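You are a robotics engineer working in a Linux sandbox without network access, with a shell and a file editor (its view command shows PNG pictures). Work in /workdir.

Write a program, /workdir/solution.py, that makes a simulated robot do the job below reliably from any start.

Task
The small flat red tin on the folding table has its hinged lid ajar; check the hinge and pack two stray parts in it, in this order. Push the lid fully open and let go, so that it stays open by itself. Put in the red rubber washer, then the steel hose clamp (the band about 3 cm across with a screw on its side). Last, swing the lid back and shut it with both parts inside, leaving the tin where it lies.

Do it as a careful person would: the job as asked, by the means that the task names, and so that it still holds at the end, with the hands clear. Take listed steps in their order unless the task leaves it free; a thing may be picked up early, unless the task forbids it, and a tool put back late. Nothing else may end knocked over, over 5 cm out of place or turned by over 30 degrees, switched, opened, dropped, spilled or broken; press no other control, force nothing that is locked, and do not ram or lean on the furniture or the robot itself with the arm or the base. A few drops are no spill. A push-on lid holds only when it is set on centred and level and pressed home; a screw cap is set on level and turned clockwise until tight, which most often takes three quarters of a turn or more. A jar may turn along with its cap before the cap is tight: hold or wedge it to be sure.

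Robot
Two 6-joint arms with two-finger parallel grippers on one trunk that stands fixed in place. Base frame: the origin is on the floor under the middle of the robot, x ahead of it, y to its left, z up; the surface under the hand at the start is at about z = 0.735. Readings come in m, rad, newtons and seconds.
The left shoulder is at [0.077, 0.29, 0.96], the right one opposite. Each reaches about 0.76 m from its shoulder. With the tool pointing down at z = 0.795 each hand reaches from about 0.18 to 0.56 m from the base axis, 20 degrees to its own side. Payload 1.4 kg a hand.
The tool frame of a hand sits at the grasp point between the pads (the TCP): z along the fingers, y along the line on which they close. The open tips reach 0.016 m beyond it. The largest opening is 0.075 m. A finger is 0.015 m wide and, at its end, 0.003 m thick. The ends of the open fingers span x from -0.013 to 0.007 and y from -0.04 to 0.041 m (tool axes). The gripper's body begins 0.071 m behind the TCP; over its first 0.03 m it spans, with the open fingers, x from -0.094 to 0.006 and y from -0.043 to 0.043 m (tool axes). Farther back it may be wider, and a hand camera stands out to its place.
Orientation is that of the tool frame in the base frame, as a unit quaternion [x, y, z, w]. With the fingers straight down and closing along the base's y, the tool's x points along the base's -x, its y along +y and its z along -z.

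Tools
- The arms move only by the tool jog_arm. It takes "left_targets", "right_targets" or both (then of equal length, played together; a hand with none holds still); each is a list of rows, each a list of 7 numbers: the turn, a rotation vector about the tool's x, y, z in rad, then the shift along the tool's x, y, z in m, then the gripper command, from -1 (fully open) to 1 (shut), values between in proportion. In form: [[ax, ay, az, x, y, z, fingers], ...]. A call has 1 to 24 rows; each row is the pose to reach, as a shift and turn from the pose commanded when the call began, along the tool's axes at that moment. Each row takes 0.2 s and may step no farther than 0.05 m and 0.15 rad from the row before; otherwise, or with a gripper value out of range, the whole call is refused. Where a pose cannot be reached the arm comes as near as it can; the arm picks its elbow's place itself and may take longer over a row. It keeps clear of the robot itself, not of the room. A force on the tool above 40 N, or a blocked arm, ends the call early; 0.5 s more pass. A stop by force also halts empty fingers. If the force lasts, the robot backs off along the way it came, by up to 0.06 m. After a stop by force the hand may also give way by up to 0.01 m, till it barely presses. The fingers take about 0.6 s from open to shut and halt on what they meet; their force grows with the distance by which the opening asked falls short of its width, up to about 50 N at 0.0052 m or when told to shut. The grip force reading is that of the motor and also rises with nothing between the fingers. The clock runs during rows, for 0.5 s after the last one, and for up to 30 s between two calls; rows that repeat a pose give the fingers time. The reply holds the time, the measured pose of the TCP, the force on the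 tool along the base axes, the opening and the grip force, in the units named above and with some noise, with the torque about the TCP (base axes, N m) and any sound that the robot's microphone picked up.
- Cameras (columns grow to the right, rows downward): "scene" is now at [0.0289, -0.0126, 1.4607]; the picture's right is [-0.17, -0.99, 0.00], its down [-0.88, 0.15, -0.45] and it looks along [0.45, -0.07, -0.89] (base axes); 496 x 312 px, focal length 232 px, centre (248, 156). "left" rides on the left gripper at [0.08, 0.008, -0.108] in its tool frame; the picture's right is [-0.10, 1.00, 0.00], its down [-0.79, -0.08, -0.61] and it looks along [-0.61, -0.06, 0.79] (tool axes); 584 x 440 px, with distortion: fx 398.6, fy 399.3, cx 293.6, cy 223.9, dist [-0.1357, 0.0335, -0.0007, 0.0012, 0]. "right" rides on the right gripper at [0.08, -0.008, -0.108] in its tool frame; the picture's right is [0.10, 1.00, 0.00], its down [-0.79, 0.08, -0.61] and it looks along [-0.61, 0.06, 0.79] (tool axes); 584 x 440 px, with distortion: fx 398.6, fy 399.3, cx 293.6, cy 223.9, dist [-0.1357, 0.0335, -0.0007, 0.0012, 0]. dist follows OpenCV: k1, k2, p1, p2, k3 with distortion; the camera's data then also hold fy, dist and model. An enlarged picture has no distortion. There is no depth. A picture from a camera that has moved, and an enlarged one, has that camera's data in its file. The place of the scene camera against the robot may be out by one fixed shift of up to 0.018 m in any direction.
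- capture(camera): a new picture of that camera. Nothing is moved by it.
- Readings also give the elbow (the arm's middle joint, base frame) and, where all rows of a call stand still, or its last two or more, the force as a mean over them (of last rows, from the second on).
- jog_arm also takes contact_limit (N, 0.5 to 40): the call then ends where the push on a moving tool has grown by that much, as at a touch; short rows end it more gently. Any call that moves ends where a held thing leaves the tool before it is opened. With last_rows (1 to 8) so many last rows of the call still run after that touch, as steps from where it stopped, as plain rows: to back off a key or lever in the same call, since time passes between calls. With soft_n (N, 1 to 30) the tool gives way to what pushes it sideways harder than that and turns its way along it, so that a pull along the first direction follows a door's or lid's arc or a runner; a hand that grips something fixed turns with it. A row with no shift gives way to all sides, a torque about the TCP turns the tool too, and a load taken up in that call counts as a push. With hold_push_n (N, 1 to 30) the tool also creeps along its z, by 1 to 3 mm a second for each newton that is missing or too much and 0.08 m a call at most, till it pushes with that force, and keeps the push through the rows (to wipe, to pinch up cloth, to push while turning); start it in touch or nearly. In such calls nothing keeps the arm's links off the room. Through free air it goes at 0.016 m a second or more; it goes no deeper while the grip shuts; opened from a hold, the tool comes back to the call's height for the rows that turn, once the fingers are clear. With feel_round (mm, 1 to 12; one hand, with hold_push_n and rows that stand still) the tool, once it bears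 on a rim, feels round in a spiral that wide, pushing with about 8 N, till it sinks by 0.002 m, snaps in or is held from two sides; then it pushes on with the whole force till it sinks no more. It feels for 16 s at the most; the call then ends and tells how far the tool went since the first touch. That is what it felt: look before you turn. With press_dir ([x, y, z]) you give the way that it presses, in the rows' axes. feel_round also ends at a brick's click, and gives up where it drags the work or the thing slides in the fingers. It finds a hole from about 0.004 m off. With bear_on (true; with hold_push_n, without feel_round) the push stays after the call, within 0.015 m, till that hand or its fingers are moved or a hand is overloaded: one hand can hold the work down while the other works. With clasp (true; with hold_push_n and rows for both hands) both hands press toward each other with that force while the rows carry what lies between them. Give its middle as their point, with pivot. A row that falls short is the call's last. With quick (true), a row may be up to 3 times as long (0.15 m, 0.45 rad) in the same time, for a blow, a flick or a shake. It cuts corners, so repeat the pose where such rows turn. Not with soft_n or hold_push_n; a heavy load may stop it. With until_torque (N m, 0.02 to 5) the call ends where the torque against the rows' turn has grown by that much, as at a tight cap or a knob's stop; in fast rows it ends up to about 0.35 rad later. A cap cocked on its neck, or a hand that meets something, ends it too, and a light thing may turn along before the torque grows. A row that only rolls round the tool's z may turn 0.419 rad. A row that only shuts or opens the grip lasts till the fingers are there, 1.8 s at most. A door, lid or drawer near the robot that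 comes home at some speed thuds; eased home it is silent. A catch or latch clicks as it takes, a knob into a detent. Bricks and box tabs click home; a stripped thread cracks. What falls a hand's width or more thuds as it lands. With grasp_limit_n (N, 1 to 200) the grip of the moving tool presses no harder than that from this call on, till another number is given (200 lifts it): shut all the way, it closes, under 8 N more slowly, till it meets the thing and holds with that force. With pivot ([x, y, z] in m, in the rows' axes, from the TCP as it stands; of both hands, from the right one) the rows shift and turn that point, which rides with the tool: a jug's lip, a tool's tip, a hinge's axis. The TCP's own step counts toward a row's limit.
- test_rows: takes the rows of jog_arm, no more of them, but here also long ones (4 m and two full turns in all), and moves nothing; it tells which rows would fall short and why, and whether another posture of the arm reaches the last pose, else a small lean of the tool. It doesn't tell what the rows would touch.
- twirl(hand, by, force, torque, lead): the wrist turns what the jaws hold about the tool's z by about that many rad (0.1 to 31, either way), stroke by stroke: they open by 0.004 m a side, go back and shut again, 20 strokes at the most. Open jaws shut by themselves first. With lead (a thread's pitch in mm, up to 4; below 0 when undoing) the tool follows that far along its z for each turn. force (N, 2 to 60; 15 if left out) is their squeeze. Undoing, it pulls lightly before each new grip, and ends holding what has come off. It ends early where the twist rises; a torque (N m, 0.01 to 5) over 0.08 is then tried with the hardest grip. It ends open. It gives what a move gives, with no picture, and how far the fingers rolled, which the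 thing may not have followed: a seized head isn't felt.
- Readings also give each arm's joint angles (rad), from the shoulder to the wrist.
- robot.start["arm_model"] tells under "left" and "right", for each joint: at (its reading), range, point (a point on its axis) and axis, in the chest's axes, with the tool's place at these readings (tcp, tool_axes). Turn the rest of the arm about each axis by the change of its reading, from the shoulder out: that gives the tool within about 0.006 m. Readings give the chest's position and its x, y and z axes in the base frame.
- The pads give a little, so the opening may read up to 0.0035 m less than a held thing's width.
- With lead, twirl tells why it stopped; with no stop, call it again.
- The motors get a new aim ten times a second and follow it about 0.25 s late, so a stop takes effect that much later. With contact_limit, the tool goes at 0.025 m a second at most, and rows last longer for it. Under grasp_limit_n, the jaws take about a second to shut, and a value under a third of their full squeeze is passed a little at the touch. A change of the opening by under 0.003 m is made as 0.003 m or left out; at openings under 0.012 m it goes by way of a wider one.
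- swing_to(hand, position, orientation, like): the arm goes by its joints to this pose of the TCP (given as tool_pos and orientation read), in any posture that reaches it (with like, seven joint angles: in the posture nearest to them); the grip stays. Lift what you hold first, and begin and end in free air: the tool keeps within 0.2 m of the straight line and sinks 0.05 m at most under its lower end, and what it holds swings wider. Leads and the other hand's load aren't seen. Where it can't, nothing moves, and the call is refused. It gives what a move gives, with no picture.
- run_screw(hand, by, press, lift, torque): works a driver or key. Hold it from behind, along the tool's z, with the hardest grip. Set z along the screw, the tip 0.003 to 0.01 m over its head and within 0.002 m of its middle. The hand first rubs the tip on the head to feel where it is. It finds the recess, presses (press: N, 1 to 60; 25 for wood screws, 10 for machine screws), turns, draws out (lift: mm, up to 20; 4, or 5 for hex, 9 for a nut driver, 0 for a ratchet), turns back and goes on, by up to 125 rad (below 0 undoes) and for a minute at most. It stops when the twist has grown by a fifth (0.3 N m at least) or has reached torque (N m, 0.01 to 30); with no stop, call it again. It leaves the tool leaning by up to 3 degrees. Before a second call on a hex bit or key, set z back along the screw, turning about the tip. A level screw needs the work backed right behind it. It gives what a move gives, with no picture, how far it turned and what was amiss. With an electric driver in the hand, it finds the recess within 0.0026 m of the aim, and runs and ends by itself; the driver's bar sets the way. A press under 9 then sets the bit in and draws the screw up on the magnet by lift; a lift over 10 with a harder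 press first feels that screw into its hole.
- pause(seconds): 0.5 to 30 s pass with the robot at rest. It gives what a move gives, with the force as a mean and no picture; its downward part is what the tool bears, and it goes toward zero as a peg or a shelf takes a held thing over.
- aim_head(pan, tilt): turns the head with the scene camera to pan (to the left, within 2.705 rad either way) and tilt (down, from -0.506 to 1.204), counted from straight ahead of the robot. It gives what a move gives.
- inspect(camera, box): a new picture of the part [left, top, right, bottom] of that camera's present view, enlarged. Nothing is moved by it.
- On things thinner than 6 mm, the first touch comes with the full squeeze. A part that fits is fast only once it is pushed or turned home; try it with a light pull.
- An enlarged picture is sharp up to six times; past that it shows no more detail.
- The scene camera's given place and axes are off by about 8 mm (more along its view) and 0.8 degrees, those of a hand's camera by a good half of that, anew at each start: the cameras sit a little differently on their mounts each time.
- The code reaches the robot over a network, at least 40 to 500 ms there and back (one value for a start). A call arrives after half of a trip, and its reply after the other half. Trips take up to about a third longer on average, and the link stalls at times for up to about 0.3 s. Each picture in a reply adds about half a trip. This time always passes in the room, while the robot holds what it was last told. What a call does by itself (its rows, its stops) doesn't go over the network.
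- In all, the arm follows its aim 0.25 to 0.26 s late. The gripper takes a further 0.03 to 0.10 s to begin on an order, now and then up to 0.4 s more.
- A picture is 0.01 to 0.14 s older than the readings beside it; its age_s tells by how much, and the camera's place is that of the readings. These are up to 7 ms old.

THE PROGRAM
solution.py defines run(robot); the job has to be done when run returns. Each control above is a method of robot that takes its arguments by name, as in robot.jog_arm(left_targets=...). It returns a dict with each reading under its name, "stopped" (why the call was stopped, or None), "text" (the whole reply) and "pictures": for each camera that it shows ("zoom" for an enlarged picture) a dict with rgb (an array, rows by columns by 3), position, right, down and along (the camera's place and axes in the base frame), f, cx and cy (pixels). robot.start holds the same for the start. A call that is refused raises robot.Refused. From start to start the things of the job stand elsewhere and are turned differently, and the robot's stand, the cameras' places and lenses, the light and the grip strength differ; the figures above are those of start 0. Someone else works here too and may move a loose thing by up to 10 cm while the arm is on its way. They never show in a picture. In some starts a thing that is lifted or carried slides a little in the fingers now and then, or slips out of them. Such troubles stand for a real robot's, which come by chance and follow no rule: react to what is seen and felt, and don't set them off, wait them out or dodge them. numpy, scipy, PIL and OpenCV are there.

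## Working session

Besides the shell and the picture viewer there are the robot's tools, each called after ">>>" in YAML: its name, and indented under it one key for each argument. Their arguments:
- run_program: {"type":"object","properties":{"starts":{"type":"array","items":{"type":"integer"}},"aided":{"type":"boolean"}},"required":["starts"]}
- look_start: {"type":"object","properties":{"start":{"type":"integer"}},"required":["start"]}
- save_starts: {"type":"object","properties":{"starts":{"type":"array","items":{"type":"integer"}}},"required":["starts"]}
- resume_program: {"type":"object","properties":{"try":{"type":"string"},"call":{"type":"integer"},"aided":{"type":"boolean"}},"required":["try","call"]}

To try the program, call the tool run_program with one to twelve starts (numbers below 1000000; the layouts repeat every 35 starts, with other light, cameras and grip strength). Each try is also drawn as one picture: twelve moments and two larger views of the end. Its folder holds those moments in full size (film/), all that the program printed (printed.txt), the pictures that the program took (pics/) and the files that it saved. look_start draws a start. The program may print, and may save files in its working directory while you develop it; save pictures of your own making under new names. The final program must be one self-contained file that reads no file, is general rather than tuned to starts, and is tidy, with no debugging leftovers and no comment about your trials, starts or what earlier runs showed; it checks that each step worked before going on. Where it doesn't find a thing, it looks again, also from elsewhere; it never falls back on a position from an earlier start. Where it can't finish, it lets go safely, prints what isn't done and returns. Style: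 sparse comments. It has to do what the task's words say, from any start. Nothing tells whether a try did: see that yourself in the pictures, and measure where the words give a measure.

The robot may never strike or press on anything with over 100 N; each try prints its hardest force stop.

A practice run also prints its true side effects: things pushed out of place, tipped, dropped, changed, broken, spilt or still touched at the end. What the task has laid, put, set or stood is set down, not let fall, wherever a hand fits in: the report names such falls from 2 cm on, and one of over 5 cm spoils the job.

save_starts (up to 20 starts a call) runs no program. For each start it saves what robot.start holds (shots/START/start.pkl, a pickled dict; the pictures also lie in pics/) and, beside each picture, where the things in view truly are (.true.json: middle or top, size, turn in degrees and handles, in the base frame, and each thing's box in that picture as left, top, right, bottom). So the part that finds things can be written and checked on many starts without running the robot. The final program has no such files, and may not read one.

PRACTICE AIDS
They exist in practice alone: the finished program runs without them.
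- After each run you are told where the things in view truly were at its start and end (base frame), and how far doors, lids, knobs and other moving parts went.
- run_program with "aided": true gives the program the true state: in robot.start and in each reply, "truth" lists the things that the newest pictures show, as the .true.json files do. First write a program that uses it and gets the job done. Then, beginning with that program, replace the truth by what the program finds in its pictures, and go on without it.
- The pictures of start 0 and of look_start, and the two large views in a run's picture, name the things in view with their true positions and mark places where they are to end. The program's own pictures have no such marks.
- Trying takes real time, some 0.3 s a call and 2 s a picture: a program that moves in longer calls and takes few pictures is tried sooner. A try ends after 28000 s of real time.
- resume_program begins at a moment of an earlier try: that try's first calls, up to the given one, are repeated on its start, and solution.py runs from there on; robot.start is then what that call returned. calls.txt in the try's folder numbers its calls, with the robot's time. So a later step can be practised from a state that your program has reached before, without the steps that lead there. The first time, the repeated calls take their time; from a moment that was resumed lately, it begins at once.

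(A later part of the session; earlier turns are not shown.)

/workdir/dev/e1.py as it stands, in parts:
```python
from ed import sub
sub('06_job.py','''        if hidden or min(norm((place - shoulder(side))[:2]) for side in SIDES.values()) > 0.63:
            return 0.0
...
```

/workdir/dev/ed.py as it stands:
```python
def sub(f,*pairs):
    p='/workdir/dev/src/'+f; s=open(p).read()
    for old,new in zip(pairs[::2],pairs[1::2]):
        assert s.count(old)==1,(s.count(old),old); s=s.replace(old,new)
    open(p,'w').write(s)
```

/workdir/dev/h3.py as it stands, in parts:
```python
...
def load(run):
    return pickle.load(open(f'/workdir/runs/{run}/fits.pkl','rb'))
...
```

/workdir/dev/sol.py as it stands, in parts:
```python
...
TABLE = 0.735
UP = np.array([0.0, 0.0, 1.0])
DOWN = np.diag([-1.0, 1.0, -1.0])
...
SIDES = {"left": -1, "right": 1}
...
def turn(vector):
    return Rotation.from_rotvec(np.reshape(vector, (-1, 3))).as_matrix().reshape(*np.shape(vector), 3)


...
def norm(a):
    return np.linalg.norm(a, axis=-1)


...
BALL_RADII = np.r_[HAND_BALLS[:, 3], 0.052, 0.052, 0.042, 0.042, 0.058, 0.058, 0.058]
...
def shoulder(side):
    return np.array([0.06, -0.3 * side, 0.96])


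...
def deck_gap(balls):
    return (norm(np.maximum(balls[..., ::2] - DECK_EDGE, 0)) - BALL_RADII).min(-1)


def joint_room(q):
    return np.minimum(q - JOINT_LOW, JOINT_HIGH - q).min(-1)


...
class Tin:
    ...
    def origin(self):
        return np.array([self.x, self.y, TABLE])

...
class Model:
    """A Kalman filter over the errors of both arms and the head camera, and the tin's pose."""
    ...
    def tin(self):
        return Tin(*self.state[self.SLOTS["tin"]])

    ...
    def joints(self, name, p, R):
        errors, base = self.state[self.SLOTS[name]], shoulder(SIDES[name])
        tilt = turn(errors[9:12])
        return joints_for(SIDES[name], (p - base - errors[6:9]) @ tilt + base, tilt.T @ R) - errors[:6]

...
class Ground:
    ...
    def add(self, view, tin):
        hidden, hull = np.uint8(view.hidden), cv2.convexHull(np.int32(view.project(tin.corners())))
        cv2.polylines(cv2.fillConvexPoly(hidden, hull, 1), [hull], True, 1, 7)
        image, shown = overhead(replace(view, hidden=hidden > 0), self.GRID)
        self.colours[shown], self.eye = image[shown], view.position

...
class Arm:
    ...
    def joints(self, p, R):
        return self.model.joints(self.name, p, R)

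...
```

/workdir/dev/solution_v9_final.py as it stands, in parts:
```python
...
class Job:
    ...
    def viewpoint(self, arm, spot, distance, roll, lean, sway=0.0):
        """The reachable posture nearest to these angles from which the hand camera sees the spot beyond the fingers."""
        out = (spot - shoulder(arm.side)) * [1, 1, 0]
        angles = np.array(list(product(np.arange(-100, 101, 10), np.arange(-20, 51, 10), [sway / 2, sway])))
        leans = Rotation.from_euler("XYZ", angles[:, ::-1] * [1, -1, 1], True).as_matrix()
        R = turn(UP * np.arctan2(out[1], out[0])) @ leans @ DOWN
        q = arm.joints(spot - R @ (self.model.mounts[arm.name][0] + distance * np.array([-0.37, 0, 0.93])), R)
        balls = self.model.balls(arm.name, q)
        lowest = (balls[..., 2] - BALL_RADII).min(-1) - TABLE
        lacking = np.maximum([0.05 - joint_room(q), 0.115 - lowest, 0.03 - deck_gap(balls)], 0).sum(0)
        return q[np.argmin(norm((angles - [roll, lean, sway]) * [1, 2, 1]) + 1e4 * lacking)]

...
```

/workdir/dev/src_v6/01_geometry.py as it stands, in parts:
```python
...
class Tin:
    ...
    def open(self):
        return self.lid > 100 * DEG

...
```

View /tmp/v.png

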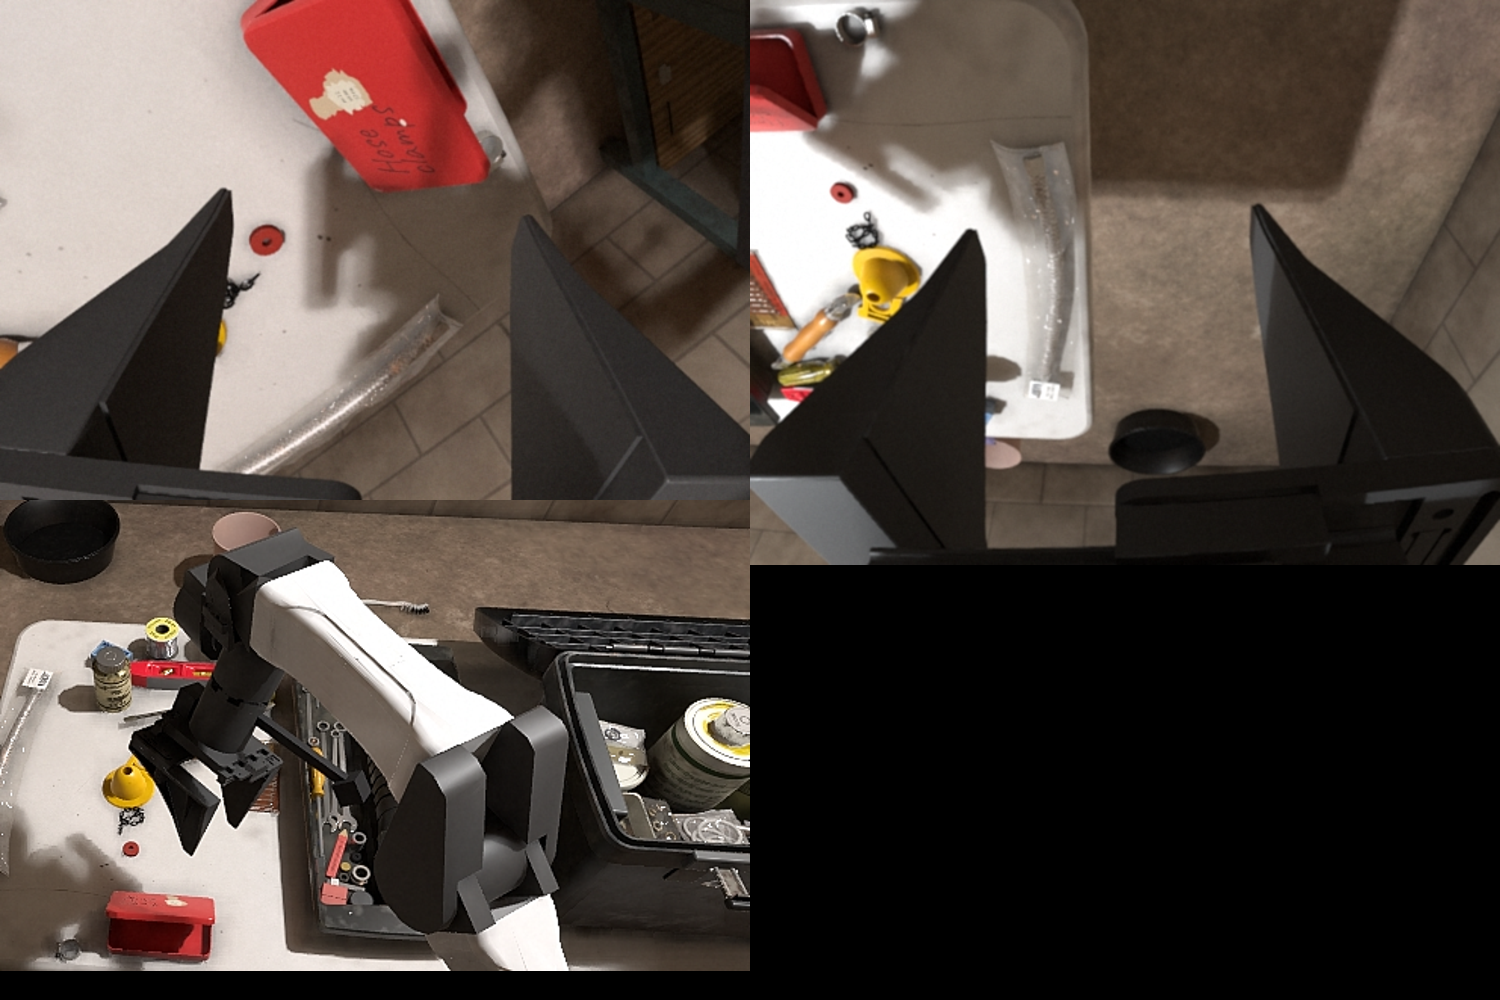

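```bash
cd /workdir/dev; cat > t33.py <<'E'
import pickle,sys,glob
from sol import *
np.set_printoptions(precision=2,suppress=True,linewidth=220)
rows=[]
for d in sorted(glob.glob('/workdir/runs/02[5-9]_*')+glob.glob('/workdir/runs/03*')+glob.glob('/workdir/runs/04*')):
    r=d.split('/')[-1]
    if r=='031_start150': continue
    try: M=pickle.load(open(d+'/moves.pkl','rb')); s=pickle.load(open(d+'/fits.pkl','rb'))[-1][1]
    except Exception: continue
    for m in M:
        q=m['path'][-1]; off=s[Model.SLOTS[m['name']]][:6]
        rows.append(dict(r=r,call=m['call'],name=m['name'],who=m['who'][-2:],q=q,res=m['q']-q,off=off,F=m['F'],T=m['T'],pr=m['pressing']))
pickle.dump(rows,open('/tmp/rows.pkl','wb'))
def show(x): print(x['r'],x['call'],x['name'],x['who'],x['q'],'res',x['res'],'off3 %.2f off4 %.2f'%(x['off'][3],x['off'][4]),x['F'],x['T'])
R=[x for x in rows if not x['pr']]
print('big residual'); 
for x in sorted(R,key=lambda x:-np.abs(x['res']).max())[:28]: show(x)
print('high true q3')
for x in sorted([x for x in R if abs(x['q'][0]+0.15)>1e-6],key=lambda x:-(x['q'][3]+x['off'][3]))[:25]: show(x)
E
python t33.py | cut -c1-230
```

```text
big residual
027_start33 171 left ['carry', 'carry'] [ 0.67  0.97  1.25  0.46  1.01 -0.75] res [ 0.16 -0.54  1.06 -0.74  0.46  0.69] off3 -0.02 off4 0.01 [0.0, -0.3, -0.8] [0.02, -0.02, 0.0]
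027_start55 44 right ['line_up', 'travel'] [ 1.15  0.47  2.1   0.24  2.08 -0.96] res [-0.21 -0.3  -0.24  0.55  0.    0.01] off3 -0.04 off4 0.01 [-0.4, -1.3, 1.0] [0.01, 0.11, 0.02]
026_start20 87 right ['line_up', 'travel'] [ 1.14  0.52  2.04  0.24  2.12 -0.86] res [-0.27 -0.22 -0.21  0.44  0.    0.  ] off3 -0.04 off4 0.00 [-0.2, -0.9, 1.9] [0.05, 0.07, 0.03]
026_start20 68 right ['line_up', 'travel'] [ 1.14  0.46  2.1   0.22  2.06 -0.94] res [-0.26 -0.22 -0.2   0.43 -0.01 -0.  ] off3 -0.04 off4 0.00 [-0.4, -0.9, 1.7] [-0.04, 0.07, 0.06]
027_start55 64 right ['line_up', 'travel'] [ 1.14  0.53  2.05  0.2   2.15 -0.85] res [-0.27 -0.27 -0.13  0.41 -0.   -0.  ] off3 -0.04 off4 0.01 [-0.5, -2.9, 1.3] [-0.04, 0.08, 0.01]
039_start1008 27 right ['travel', 'travel'] [ 1.14  0.1   2.18  0.29  1.9  -0.08] res [ 0.01 -0.04 -0.04  0.14 -0.04  0.03] off3 0.09 off4 -0.00 [3.7, 5.4, 0.1] [-0.05, 0.04, 0.11]
034_start168 27 right ['calibrate', 'travel'] [1.3  0.24 2.11 0.33 2.15 0.17] res [ 0.01 -0.04 -0.03  0.12 -0.04  0.02] off3 0.10 off4 -0.01 [0.7, 6.1, -0.9] [-0.05, 0.03, 0.05]
034_start168 54 right ['calibrate', 'travel'] [1.3  0.24 2.11 0.33 2.15 0.17] res [ 0.01 -0.02 -0.03  0.1  -0.03  0.03] off3 0.10 off4 -0.01 [1.2, 6.2, -0.2] [-0.1, 0.07, 0.09]
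036_start168 27 right ['calibrate', 'travel'] [ 1.13  0.11  2.19  0.27  1.89 -0.09] res [-0.   -0.03 -0.03  0.1  -0.02  0.02] off3 0.10 off4 -0.01 [1.8, 5.3, 0.7] [-0.09, 0.06, 0.09]
034_start168 81 right ['calibrate', 'travel'] [1.3  0.24 2.11 0.33 2.15 0.17] res [ 0.01 -0.02 -0.03  0.1  -0.03  0.03] off3 0.10 off4 -0.01 [0.8, 4.6, -0.1] [-0.1, 0.08, 0.09]
025_start26 49 left ['back_off', 'glide'] [ 1.25  0.69  1.76  0.12  2.01 -0.87] res [-0.02  0.06  0.01  0.09 -0.05  0.01] off3 0.03 off4 0.02 [-0.1, 3.3, -1.7] [-0.04, -0.09, 0.0]
033_start168 27 right ['calibrate', 'travel'] [1.3  0.24 2.11 0.33 2.15 0.17] res [ 0.   -0.04 -0.01  0.08 -0.04  0.01] off3 0.10 off4 -0.01 [1.4, 6.5, -0.6] [-0.1, 0.16, 0.05]
039_start1008 25 right ['travel', 'travel'] [ 0.6   0.93  0.8   1.42  1.15 -0.33] res [-0.   -0.    0.   -0.07  0.01  0.01] off3 0.09 off4 -0.00 [-13.6, -7.6, -3.7] [0.22, -0.44, -0.04]
026_start61 50 left ['rounds_of_views', 'travel'] [ 1.    0.98  0.71  1.43  1.55 -0.28] res [-0.   -0.03  0.07 -0.03 -0.01 -0.  ] off3 0.03 off4 0.02 [-1.0, 1.2, -0.7] [0.03, -0.03, 0.03]
027_start33 132 left ['rounds_of_views', 'travel'] [0.62 1.05 0.59 1.35 1.53 1.54] res [ 0.   -0.02  0.07 -0.03 -0.    0.01] off3 -0.02 off4 0.01 [4.7, -2.7, 1.9] [0.07, 0.02, -0.02]
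027_start33 317 left ['rounds_of_views', 'travel'] [0.61 1.06 0.58 1.36 1.53 1.72] res [-0.   -0.03  0.07 -0.04 -0.    0.  ] off3 -0.02 off4 0.01 [1.5, -0.1, 1.7] [0.1, 0.03, 0.0]
026_start26 42 left ['rounds_of_views', 'travel'] [0.78 0.97 0.72 1.23 1.54 1.26] res [ 0.   -0.03  0.06 -0.03 -0.01  0.01] off3 0.03 off4 0.02 [4.4, -4.6, 1.9] [0.07, 0.02, -0.02]
027_start28 27 right ['calibrate', 'travel'] [1.3  0.24 2.11 0.33 2.14 0.16] res [-0.   -0.02 -0.03  0.06 -0.02  0.  ] off3 0.10 off4 -0.01 [1.4, 4.0, 1.4] [-0.09, 0.08, 0.12]
027_start33 377 left ['rounds_of_views', 'travel'] [0.61 1.06 0.59 1.35 1.53 1.72] res [ 0.01 -0.02  0.06 -0.03 -0.    0.  ] off3 -0.02 off4 0.01 [-9.4, 6.7, -1.6] [-0.01, -0.05, 0.03]
034_start168 25 right ['calibrate', 'travel'] [ 0.6   0.94  0.81  1.41  1.15 -0.34] res [ 0.    0.01 -0.01 -0.06  0.    0.  ] off3 0.10 off4 -0.01 [-12.3, -6.2, -2.9] [0.27, -0.48, -0.06]
027_start33 407 left ['rounds_of_views', 'travel'] [0.61 1.06 0.59 1.35 1.53 1.72] res [ 0.   -0.03  0.06 -0.03 -0.    0.  ] off3 -0.02 off4 0.01 [5.6, -4.0, 1.4] [0.08, 0.06, 0.0]
036_start168 25 right ['calibrate', 'travel'] [ 0.6   0.94  0.81  1.41  1.15 -0.33] res [-0.   -0.    0.   -0.05 -0.    0.  ] off3 0.10 off4 -0.01 [-14.1, -6.6, -3.1] [0.15, -0.37, -0.09]
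034_start168 52 right ['calibrate', 'travel'] [ 0.6   0.94  0.81  1.41  1.15 -0.33] res [ 0.   -0.01  0.01 -0.05  0.01  0.01] off3 0.10 off4 -0.01 [-6.5, -3.5, -2.2] [0.12, -0.29, -0.03]
032_start148 7 left ['calibrate', 'travel'] [0.75 0.86 0.7  1.41 1.57 0.02] res [ 0.   -0.03  0.05 -0.02 -0.   -0.  ] off3 0.01 off4 -0.03 [1.2, 0.0, 1.5] [0.0, 0.01, 0.0]
027_start33 287 left ['rounds_of_views', 'travel'] [0.61 1.06 0.59 1.35 1.53 1.72] res [ 0.   -0.03  0.05 -0.02  0.01  0.  ] off3 -0.02 off4 0.01 [-12.2, 9.2, -1.7] [-0.01, -0.05, -0.04]
027_start28 25 right ['calibrate', 'travel'] [ 0.6   0.94  0.81  1.41  1.15 -0.34] res [-0.   -0.01  0.04 -0.05  0.    0.  ] off3 0.10 off4 -0.01 [-8.4, -5.0, -1.8] [0.05, -0.22, -0.01]
033_start168 25 right ['calibrate', 'travel'] [ 0.6   0.94  0.81  1.41  1.15 -0.34] res [ 0.   -0.    0.01 -0.05  0.    0.01] off3 0.10 off4 -0.01 [-10.4, -6.4, -2.6] [0.17, -0.34, -0.05]
027_start32 393 left ['rounds_of_views', 'travel'] [ 0.55  0.8   1.06  1.12  1.56 -1.15] res [ 0.   -0.01  0.05 -0.03 -0.   -0.01] off3 -0.02 off4 0.02 [-2.0, 1.7, 0.2] [0.1, 0.04, 0.05]
high true q3
039_start1008 25 right ['travel', 'travel'] [ 0.6   0.93  0.8   1.42  1.15 -0.33] res [-0.   -0.    0.   -0.07  0.01  0.01] off3 0.09 off4 -0.00 [-13.6, -7.6, -3.7] [0.22, -0.44, -0.04]
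033_start168 25 right ['calibrate', 'travel'] [ 0.6   0.94  0.81  1.41  1.15 -0.34] res [ 0.   -0.    0.01 -0.05  0.    0.01] off3 0.10 off4 -0.01 [-10.4, -6.4, -2.6] [0.17, -0.34, -0.05]
027_start28 25 right ['calibrate', 'travel'] [ 0.6   0.94  0.81  1.41  1.15 -0.34] res [-0.   -0.01  0.04 -0.05  0.    0.  ] off3 0.10 off4 -0.01 [-8.4, -5.0, -1.8] [0.05, -0.22, -0.01]
034_start168 25 right ['calibrate', 'travel'] [ 0.6   0.94  0.81  1.41  1.15 -0.34] res [ 0.    0.01 -0.01 -0.06  0.    0.  ] off3 0.10 off4 -0.01 [-12.3, -6.2, -2.9] [0.27, -0.48, -0.06]
036_start168 25 right ['calibrate', 'travel'] [ 0.6   0.94  0.81  1.41  1.15 -0.33] res [-0.   -0.    0.   -0.05 -0.    0.  ] off3 0.10 off4 -0.01 [-14.1, -6.6, -3.1] [0.15, -0.37, -0.09]
034_start168 79 right ['calibrate', 'travel'] [ 0.6   0.94  0.81  1.41  1.15 -0.34] res [-0.   -0.01  0.01 -0.05  0.    0.01] off3 0.10 off4 -0.01 [-10.1, -6.0, -2.6] [0.14, -0.3, -0.08]
034_start168 52 right ['calibrate', 'travel'] [ 0.6   0.94  0.81  1.41  1.15 -0.33] res [ 0.   -0.01  0.01 -0.05  0.01  0.01] off3 0.10 off4 -0.01 [-6.5, -3.5, -2.2] [0.12, -0.29, -0.03]
026_start20 42 left ['rounds_of_views', 'travel'] [0.69 1.   0.65 1.41 1.64 1.16] res [-0.    0.01 -0.02  0.01  0.   -0.  ] off3 0.07 off4 -0.07 [5.3, -4.2, 1.2] [0.02, 0.06, -0.01]
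033_start161 13 left ['calibrate', 'travel'] [1.06 0.92 0.89 1.43 1.97 0.35] res [-0.   -0.01  0.01 -0.01 -0.   -0.01] off3 0.04 off4 0.02 [-2.9, 7.1, -2.3] [-0.05, 0.05, -0.04]
026_start21 13 left ['calibrate', 'travel'] [1.07 0.9  0.91 1.43 1.96 0.19] res [ 0.   -0.01  0.03 -0.02 -0.   -0.01] off3 0.04 off4 0.02 [-3.4, 7.7, -2.3] [-0.03, 0.05, -0.05]
032_start153 13 left ['calibrate', 'travel'] [ 1.    0.88  0.83  1.43  1.75 -0.04] res [ 0.   -0.    0.01 -0.01 -0.    0.  ] off3 0.04 off4 0.04 [1.3, -0.3, 0.2] [-0.01, 0.09, -0.03]
026_start61 50 left ['rounds_of_views', 'travel'] [ 1.    0.98  0.71  1.43  1.55 -0.28] res [-0.   -0.03  0.07 -0.03 -0.01 -0.  ] off3 0.03 off4 0.02 [-1.0, 1.2, -0.7] [0.03, -0.03, 0.03]
036_start201 7 left ['calibrate', 'travel'] [0.96 0.88 0.67 1.43 1.57 0.02] res [ 0.   -0.02  0.04 -0.02  0.    0.  ] off3 0.04 off4 0.02 [4.2, -5.3, 3.6] [0.07, 0.06, 0.0]
026_start26 50 left ['rounds_of_views', 'travel'] [ 0.99  0.97  0.72  1.42  1.55 -0.26] res [ 0.   -0.01  0.02 -0.01 -0.01  0.  ] off3 0.03 off4 0.02 [2.3, -3.8, 1.6] [0.09, 0.02, 0.02]
032_start157 13 left ['calibrate', 'travel'] [1.01 1.09 0.56 1.41 2.06 0.13] res [ 0.   -0.02  0.02 -0.02 -0.   -0.01] off3 0.03 off4 -0.04 [-6.0, 12.4, -2.2] [-0.07, 0.06, -0.1]
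036_start188 13 left ['calibrate', 'travel'] [1.   0.89 0.84 1.4  1.75 0.14] res [ 0.    0.   -0.    0.01 -0.   -0.01] off3 0.04 off4 0.04 [-5.1, 9.3, -2.5] [-0.07, 0.03, -0.06]
026_start96 13 left ['calibrate', 'travel'] [ 1.12  0.99  0.59  1.4   1.79 -0.18] res [ 0.    0.01 -0.02  0.01 -0.01  0.  ] off3 0.04 off4 0.02 [-5.1, 12.8, -3.7] [-0.03, 0.03, -0.1]
034_start167 25 right ['calibrate', 'travel'] [ 0.56  0.86  0.87  1.4   1.39 -0.13] res [-0.    0.   -0.01  0.   -0.   -0.  ] off3 0.04 off4 -0.03 [-4.9, -2.6, -1.2] [0.0, -0.04, -0.07]
034_start175 25 right ['calibrate', 'travel'] [ 0.32  1.07  0.57  1.41  1.11 -0.19] res [-0.   -0.01  0.03 -0.01  0.    0.  ] off3 0.02 off4 0.00 [-13.6, -3.6, -1.9] [-0.08, -0.05, -0.07]
033_start167 25 right ['calibrate', 'travel'] [ 0.56  0.86  0.88  1.39  1.38 -0.13] res [-0.    0.   -0.01  0.01  0.01  0.  ] off3 0.04 off4 -0.03 [1.1, 1.4, 0.6] [-0.07, -0.01, -0.08]
034_start175 7 left ['calibrate', 'travel'] [0.61 0.85 0.71 1.4  1.57 0.01] res [ 0.01 -0.    0.02 -0.01  0.    0.01] off3 0.02 off4 0.03 [-9.3, 7.0, -2.9] [-0.08, -0.02, -0.05]
032_start154 25 right ['calibrate', 'travel'] [ 0.36  0.83  1.02  1.4   1.19 -0.32] res [ 0.    0.   -0.01  0.    0.    0.  ] off3 0.02 off4 -0.05 [-11.4, -3.5, -1.0] [-0.08, -0.03, -0.06]
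031_start148 7 left ['calibrate', 'travel'] [0.75 0.87 0.69 1.42 1.57 0.02] res [ 0.   -0.02  0.04 -0.02 -0.01  0.  ] off3 0.01 off4 -0.03 [2.6, -3.9, 3.2] [0.04, 0.08, -0.04]
034_start181 7 left ['calibrate', 'travel'] [ 0.9   0.87  0.67  1.42  1.57 -0.16] res [-0.   -0.02  0.03 -0.01 -0.01 -0.  ] off3 -0.00 off4 -0.03 [0.2, -0.3, 2.5] [0.08, 0.1, 0.01]
032_start148 7 left ['calibrate', 'travel'] [0.75 0.86 0.7  1.41 1.57 0.02] res [ 0.   -0.03  0.05 -0.02 -0.   -0.  ] off3 0.01 off4 -0.03 [1.2, 0.0, 1.5] [0.0, 0.01, 0.0]
```

```bash
cd /workdir/dev; cat > t34.py <<'E'
import pickle,sys,glob
from sol import *
from types import SimpleNamespace as NS
np.set_printoptions(precision=2,suppress=True,linewidth=220)
def viewpoint(model,name,spot,distance,roll,lean,sway,margin):
    side=SIDES[name]
    out = (spot - shoulder(side)) * [1, 1, 0]
    angles = np.array(list(product(np.arange(-100, 101, 10), np.arange(-20, 51, 10), [sway / 2, sway])))
    leans = Rotation.from_euler("XYZ", angles[:, ::-1] * [1, -1, 1], True).as_matrix()
    R = turn(UP * np.arctan2(out[1], out[0])) @ leans @ DOWN
    q = model.joints(name,spot - R @ (model.mounts[name][0] + distance * np.array([-0.37, 0, 0.93])), R)
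    balls = model.balls(name, q)
    lowest = (balls[..., 2] - BALL_RADII).min(-1) - TABLE
    lacking = np.maximum([margin - joint_room(q), 0.115 - lowest, 0.03 - deck_gap(balls)], 0).sum(0)
    k=np.argmin(norm((angles - [roll, lean, sway]) * [1, 2, 1]) + 1e4 * lacking)
    return angles[k],q[k],lacking[k]
seen=set()
for d in sorted(glob.glob('/workdir/runs/03[2-6]_*')):
    L=int(d.split('start')[-1])%35
    if L in seen: continue
    try: f=pickle.load(open(d+'/fits.pkl','rb'))[14]
    except Exception: continue
    seen.add(L)
    m=Model.__new__(Model); m.state=f[1]; m.mounts=f[3]
    ch=[]
    for name in SIDES:
        for dist,*a in [(0.34, 0, 10, 0), (0.29, 60, 10, 0), (0.29, -60, 10, 0), (0.29, 0, 0, 25),(0.29, 0, 30, -25)]:
            A=viewpoint(m,name,m.tin.origin+0.02*UP,dist,*a,0.05); B=viewpoint(m,name,m.tin.origin+0.02*UP,dist,*a,0.15)
            if (A[0]!=B[0]).any() or B[2]>0: ch.append('%s%s:%s>%s%s'%(name[0],a,A[0].astype(int).tolist(),B[0].astype(int).tolist(),' LACK%.3f'%B[2] if B[2] else ''))
    print(L,np.round(m.tin.origin[:2],2),' '.join(ch).replace(', ',','))
E
python t34.py
```

```text
0 [ 0.51 -0.01] l[0,10,0]:[0,10,0]>[0,20,0] l[60,10,0]:[60,10,0]>[70,10,0] l[0,0,25]:[-10,10,12]>[0,20,25] r[0,0,25]:[0,10,25]>[0,10,12]
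8 [ 0.44 -0.06] l[0,10,0]:[0,10,0]>[-20,10,0] r[0,0,25]:[0,0,12]>[0,10,25]
10 [ 0.34 -0.04] 
12 [ 0.42 -0.14] 
13 [ 0.36 -0.03] l[0,0,25]:[0,0,12]>[0,10,25]
14 [ 0.4  -0.04] r[0,0,25]:[0,0,25]>[0,0,12]
15 [ 0.43 -0.08] l[0,10,0]:[0,10,0]>[0,20,0] l[0,0,25]:[0,10,12]>[-30,10,12] r[0,0,25]:[0,0,12]>[0,10,25]
16 [ 0.46 -0.04] l[0,10,0]:[0,10,0]>[0,20,0]
17 [ 0.46 -0.04] l[0,0,25]:[0,10,25]>[0,10,12]
18 [ 0.49 -0.02] l[0,10,0]:[-10,10,0]>[0,20,0] l[60,10,0]:[60,10,0]>[60,20,0] l[0,0,25]:[-20,10,12]>[0,20,25] r[0,10,0]:[0,10,0]>[0,20,0] r[0,0,25]:[0,10,25]>[0,10,12]
19 [ 0.39 -0.02] r[0,0,25]:[0,0,25]>[0,0,12] r[0,30,-25]:[0,30,-12]>[0,30,-12] LACK0.000
20 [ 0.37 -0.05] r[0,0,25]:[0,0,12]>[0,10,25]
21 [0.37 0.01] r[0,0,25]:[0,0,12]>[0,10,25]
22 [ 0.4  -0.03] r[0,0,25]:[0,0,12]>[0,10,25]
23 [ 0.4  -0.07] r[0,0,25]:[0,0,25]>[0,0,12]
24 [ 0.38 -0.04] r[0,0,25]:[0,0,25]>[0,0,12]
25 [ 0.4  -0.02] r[0,0,25]:[0,0,12]>[0,10,25]
26 [ 0.38 -0.14] l[0,10,0]:[0,10,0]>[0,20,0] l[0,0,25]:[0,10,12]>[-20,10,12]
27 [ 0.41 -0.02] r[0,0,25]:[0,0,12]>[0,10,25]
28 [0.36 0.04] l[0,0,25]:[0,0,25]>[0,0,12] r[0,0,25]:[0,0,25]>[0,0,12]
29 [ 0.42 -0.07] l[0,0,25]:[0,10,25]>[0,10,12] r[0,0,25]:[0,0,12]>[0,10,25]
30 [ 0.43 -0.02] 
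31 [0.42 0.02] 
32 [ 0.44 -0.01] 
33 [ 0.43 -0.09] l[0,10,0]:[0,10,0]>[0,20,0] l[0,0,25]:[0,10,12]>[-30,10,12] r[0,0,25]:[0,0,25]>[0,0,12]
34 [0.43 0.01] 
1 [0.36 0.05] 
2 [ 0.43 -0.13] l[-60,10,0]:[-70,10,0]>[-60,20,0] r[0,0,25]:[0,0,25]>[0,0,12]
3 [ 0.38 -0.08] 
4 [ 0.36 -0.03] r[0,0,25]:[0,0,25]>[0,0,25] LACK0.001
5 [ 0.43 -0.13] r[0,0,25]:[0,0,25]>[0,0,12]
6 [ 0.4  -0.11] l[0,10,0]:[0,10,0]>[0,20,0] l[0,0,25]:[0,10,12]>[-30,10,12]
7 [ 0.35 -0.03] 
9 [ 0.45 -0.03] l[0,0,25]:[0,10,25]>[0,10,12]
11 [0.36 0.03] l[0,0,25]:[0,0,25]>[0,0,12]
```

```bash
cd /workdir/dev; python - <<'E'
from ed import sub
sub('06_job.py', 'np.maximum([0.05 - joint_room(q), 0.115', 'np.maximum([0.15 - joint_room(q), 0.115')
E
cp -r src src_v10; python build.py final; cd ..; md5sum solution.py; diff solution.py dev/solution_v9_final.py; cat dev/src/03_parts.py
```

```text
6c237db59cbc6d2e56e60c2b4b0dfd93  solution.py
1141c1141
<         lacking = np.maximum([0.15 - joint_room(q), 0.115 - lowest, 0.03 - deck_gap(balls)], 0).sum(0)
---
>         lacking = np.maximum([0.05 - joint_room(q), 0.115 - lowest, 0.03 - deck_gap(balls)], 0).sum(0)
# ---------------------------------------------------------------- finding the parts

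CELL = 0.0005


def overhead(view, points):
    """The picture as it falls on a grid of points, and where it shows them."""
    pixels = view.project(points).astype(np.float32)
    shown = cv2.remap(np.uint8(~view.hidden), pixels, None, cv2.INTER_NEAREST) > 0
    return cv2.remap(balanced(view.rgb, 0.6), pixels, None, cv2.INTER_LINEAR, borderMode=cv2.BORDER_REPLICATE), shown


def level_grid(middle, half, cell):
    steps = np.arange(-round(half / cell), round(half / cell) + 1) * cell
    return middle + np.stack(np.meshgrid(steps, steps, [0.0], indexing="ij"), -1)[:, :, 0]


def edge_field(image):
    """Edge normals as complex numbers of twice their angle, of near unit size in light and shadow alike."""
    dx, dy = np.gradient(np.log(cv2.GaussianBlur(image, (0, 0), 0.8) + 20), axis=(0, 1))
    slope = dx + 1j * dy
    return (slope**2).sum(-1) / ((np.abs(slope) ** 2).sum(-1) + 0.02**2)


def edge_match(field, points, normals):
    """For each middle, how well edges run through these points (complex, in metres) across these normals."""
    kernel = np.zeros((101, 101), complex)
    cells = np.round(np.array([points.real, points.imag]) / CELL).astype(int) + 50
    np.add.at(kernel, tuple(np.clip(cells, 0, 100)), normals**2 / len(points))
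    return sum(cv2.filter2D(side(field), -1, np.float32(side(kernel))) for side in (np.real, np.imag))


def ring_map(view, part, middle, half):
    """How much each point round the middle looks like the part lying there: grid, score, edges."""
    grid = level_grid(middle + part.height * UP, half, CELL)
    image, shown = overhead(view, grid)
    field = edge_field(image) * shown
    eye = view.position - middle
    foot, ring = part.height * complex(*eye[:2]) / eye[2], np.exp(2j * np.pi * np.arange(120) / 120)
    near = ring[(ring / foot).real > 0.2 / abs(foot)]
    far = ring[np.abs(part.bore * ring + foot) < part.bore - 0.001]
    arcs = [(0, part.radius, ring), (0, part.bore, ring[::2]), (foot, part.radius, near[::2]), (foot, part.bore, far[::2])]
    score = edge_match(field, np.hstack([at + r * arc for at, r, arc in arcs]), np.hstack([arc for *_, arc in arcs]))
    if part.red:
        distance = norm(level_grid(np.zeros(3), part.radius, CELL))
        face = np.float32(np.abs(distance - (part.radius + part.bore) / 2) < (part.radius - part.bore) / 3)
        score *= cv2.filter2D(redness(image)[1], -1, face / face.sum())
    return grid, score, field


def housing_match(field, part, at):
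    """How plainly a screw housing sticks out of the ring at this cell, and which way."""
    side, across = np.linspace(part.radius + 0.001, part.reach - 0.0015, 10), np.linspace(-0.006, 0.006, 14)
    points = np.r_[side + 0.0068j, side - 0.0068j, part.reach - 0.0012 + 1j * across]
    turns = np.exp(1j * np.arange(0, 360, 5) * DEG)[:, None]
    cells = turns * points / CELL + complex(*at)
    found = map_coordinates(field, [cells.real, cells.imag], order=1)
    score = (found / (turns * np.repeat([1j, 1], [20, 14])) ** 2).real.mean(1)
    return score.max(), np.angle(turns[score.argmax(), 0])


def sightings(view, part, middle, half):
    """The likeliest places of the part in a calibrated view, as (score, place, facing), the best first."""
    grid, score, _ = ring_map(view, part, middle, half + 0.02)
    peaks = np.argwhere((score == cv2.dilate(score, np.ones((21, 21)))) & (score > 0.15))
    found = []
    for peak in sorted(peaks, key=lambda peak: -score[tuple(peak)])[:8]:
        close, fine, field = ring_map(view, part, grid[tuple(peak)] - part.height * UP, 0.034)
        at = np.array(np.unravel_index(fine[52:-52, 52:-52].argmax(), (len(fine) - 104,) * 2)) + 52
        housing, facing = housing_match(field, part, at) if part.reach > part.radius else (fine[tuple(at)], 0.0)
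        found.append((0.65 * fine[tuple(at)] + 0.35 * housing, close[tuple(at)] - part.height * UP, facing))
    return sorted(found, key=lambda sighting: -sighting[0])


class Ground:
    """A map of the table within reach: where it is bare, and how high other things on it may stand."""
    CELL = 0.002
    GRID = level_grid(np.array([0.45, 0.0, TABLE]), 0.45, CELL)

    def __init__(self):
        self.colours = np.full(self.GRID.shape, np.nan)
        self.eye = self.levels = self.clutter = self.bare = None

    def add(self, view, tin):
        hidden, hull = np.uint8(view.hidden), cv2.convexHull(np.int32(view.project(tin.corners())))
        cv2.polylines(cv2.fillConvexPoly(hidden, hull, 1), [hull], True, 1, 7)
        image, shown = overhead(replace(view, hidden=hidden > 0), self.GRID)
        self.colours[shown], self.eye = image[shown], view.position

    def smoothed(self, mask, gaps, specks):
        """The mask with gaps up to one width filled, and then without specks up to another."""
        for operation, width in [(cv2.MORPH_CLOSE, gaps), (cv2.MORPH_OPEN, specks)]:
            disc = cv2.getStructuringElement(cv2.MORPH_ELLIPSE, (int(width / self.CELL) | 1,) * 2)
            mask = cv2.morphologyEx(np.uint8(mask), operation, disc)
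        return mask

    def classify(self, parts=()):
        seen = np.isfinite(self.colours[..., 0])
        colours = np.nan_to_num(self.colours) + 1
        light = colours.mean(-1) / np.percentile(colours.mean(-1)[seen], 85)
        tint = 1 - colours.min(-1) / colours.max(-1)
        bare = seen & (light > 0.55) & (tint < 0.25)
        for part in parts:
            under = norm(self.GRID - part.place) < part.reach + 0.008
            seen, bare = seen & ~under, bare | under
        # Shadows on the table are warm in tone and never quite black.
        cold = colours[..., 0] < 1.07 * colours[..., 2]
        dark = cv2.medianBlur(np.uint8(seen & ((light < 0.15) | (light < 0.42) & cold)), 3)
        things = dark | cv2.medianBlur(np.uint8(seen & (tint > 0.55) & (colours.max(-1) > 70)), 3)
        wide, boxes = self.beyond(self.smoothed(things, 0.03, 0.04)), self.beyond(self.smoothed(dark, 0.08, 0.04))
        # A box's rim stands nearer to the camera than its picture falls on the table.
        rims = self.at(boxes, self.eye + (self.GRID - self.eye) / (1 - 0.05 / (self.eye[2] - TABLE))) - 0.005
        self.levels = [(0.012, self.beyond(self.smoothed(things, 0.01, 0))), (0.05, np.min([wide, boxes, rims], 0))]
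        self.clutter = np.min([wide, boxes, self.beyond(self.smoothed(things, 0.024, 0.028))], 0)
        self.bare = -self.beyond(self.smoothed(bare, 0.01, 0))

    def beyond(self, mask):
        return self.CELL * (distance_transform_edt(mask == 0) - distance_transform_edt(mask))

    def at(self, field, points):
        cells = np.moveaxis((np.atleast_2d(points) - self.GRID[0, 0])[..., :2] / self.CELL, -1, 0)
        return map_coordinates(field, cells, order=1, mode="nearest").reshape(np.shape(points)[:-1])

    def clearance(self, points):
        above = points[..., 2] - TABLE
        return np.min([box_distance(self.at(field, points), above - height) for height, field in self.levels], 0)
```

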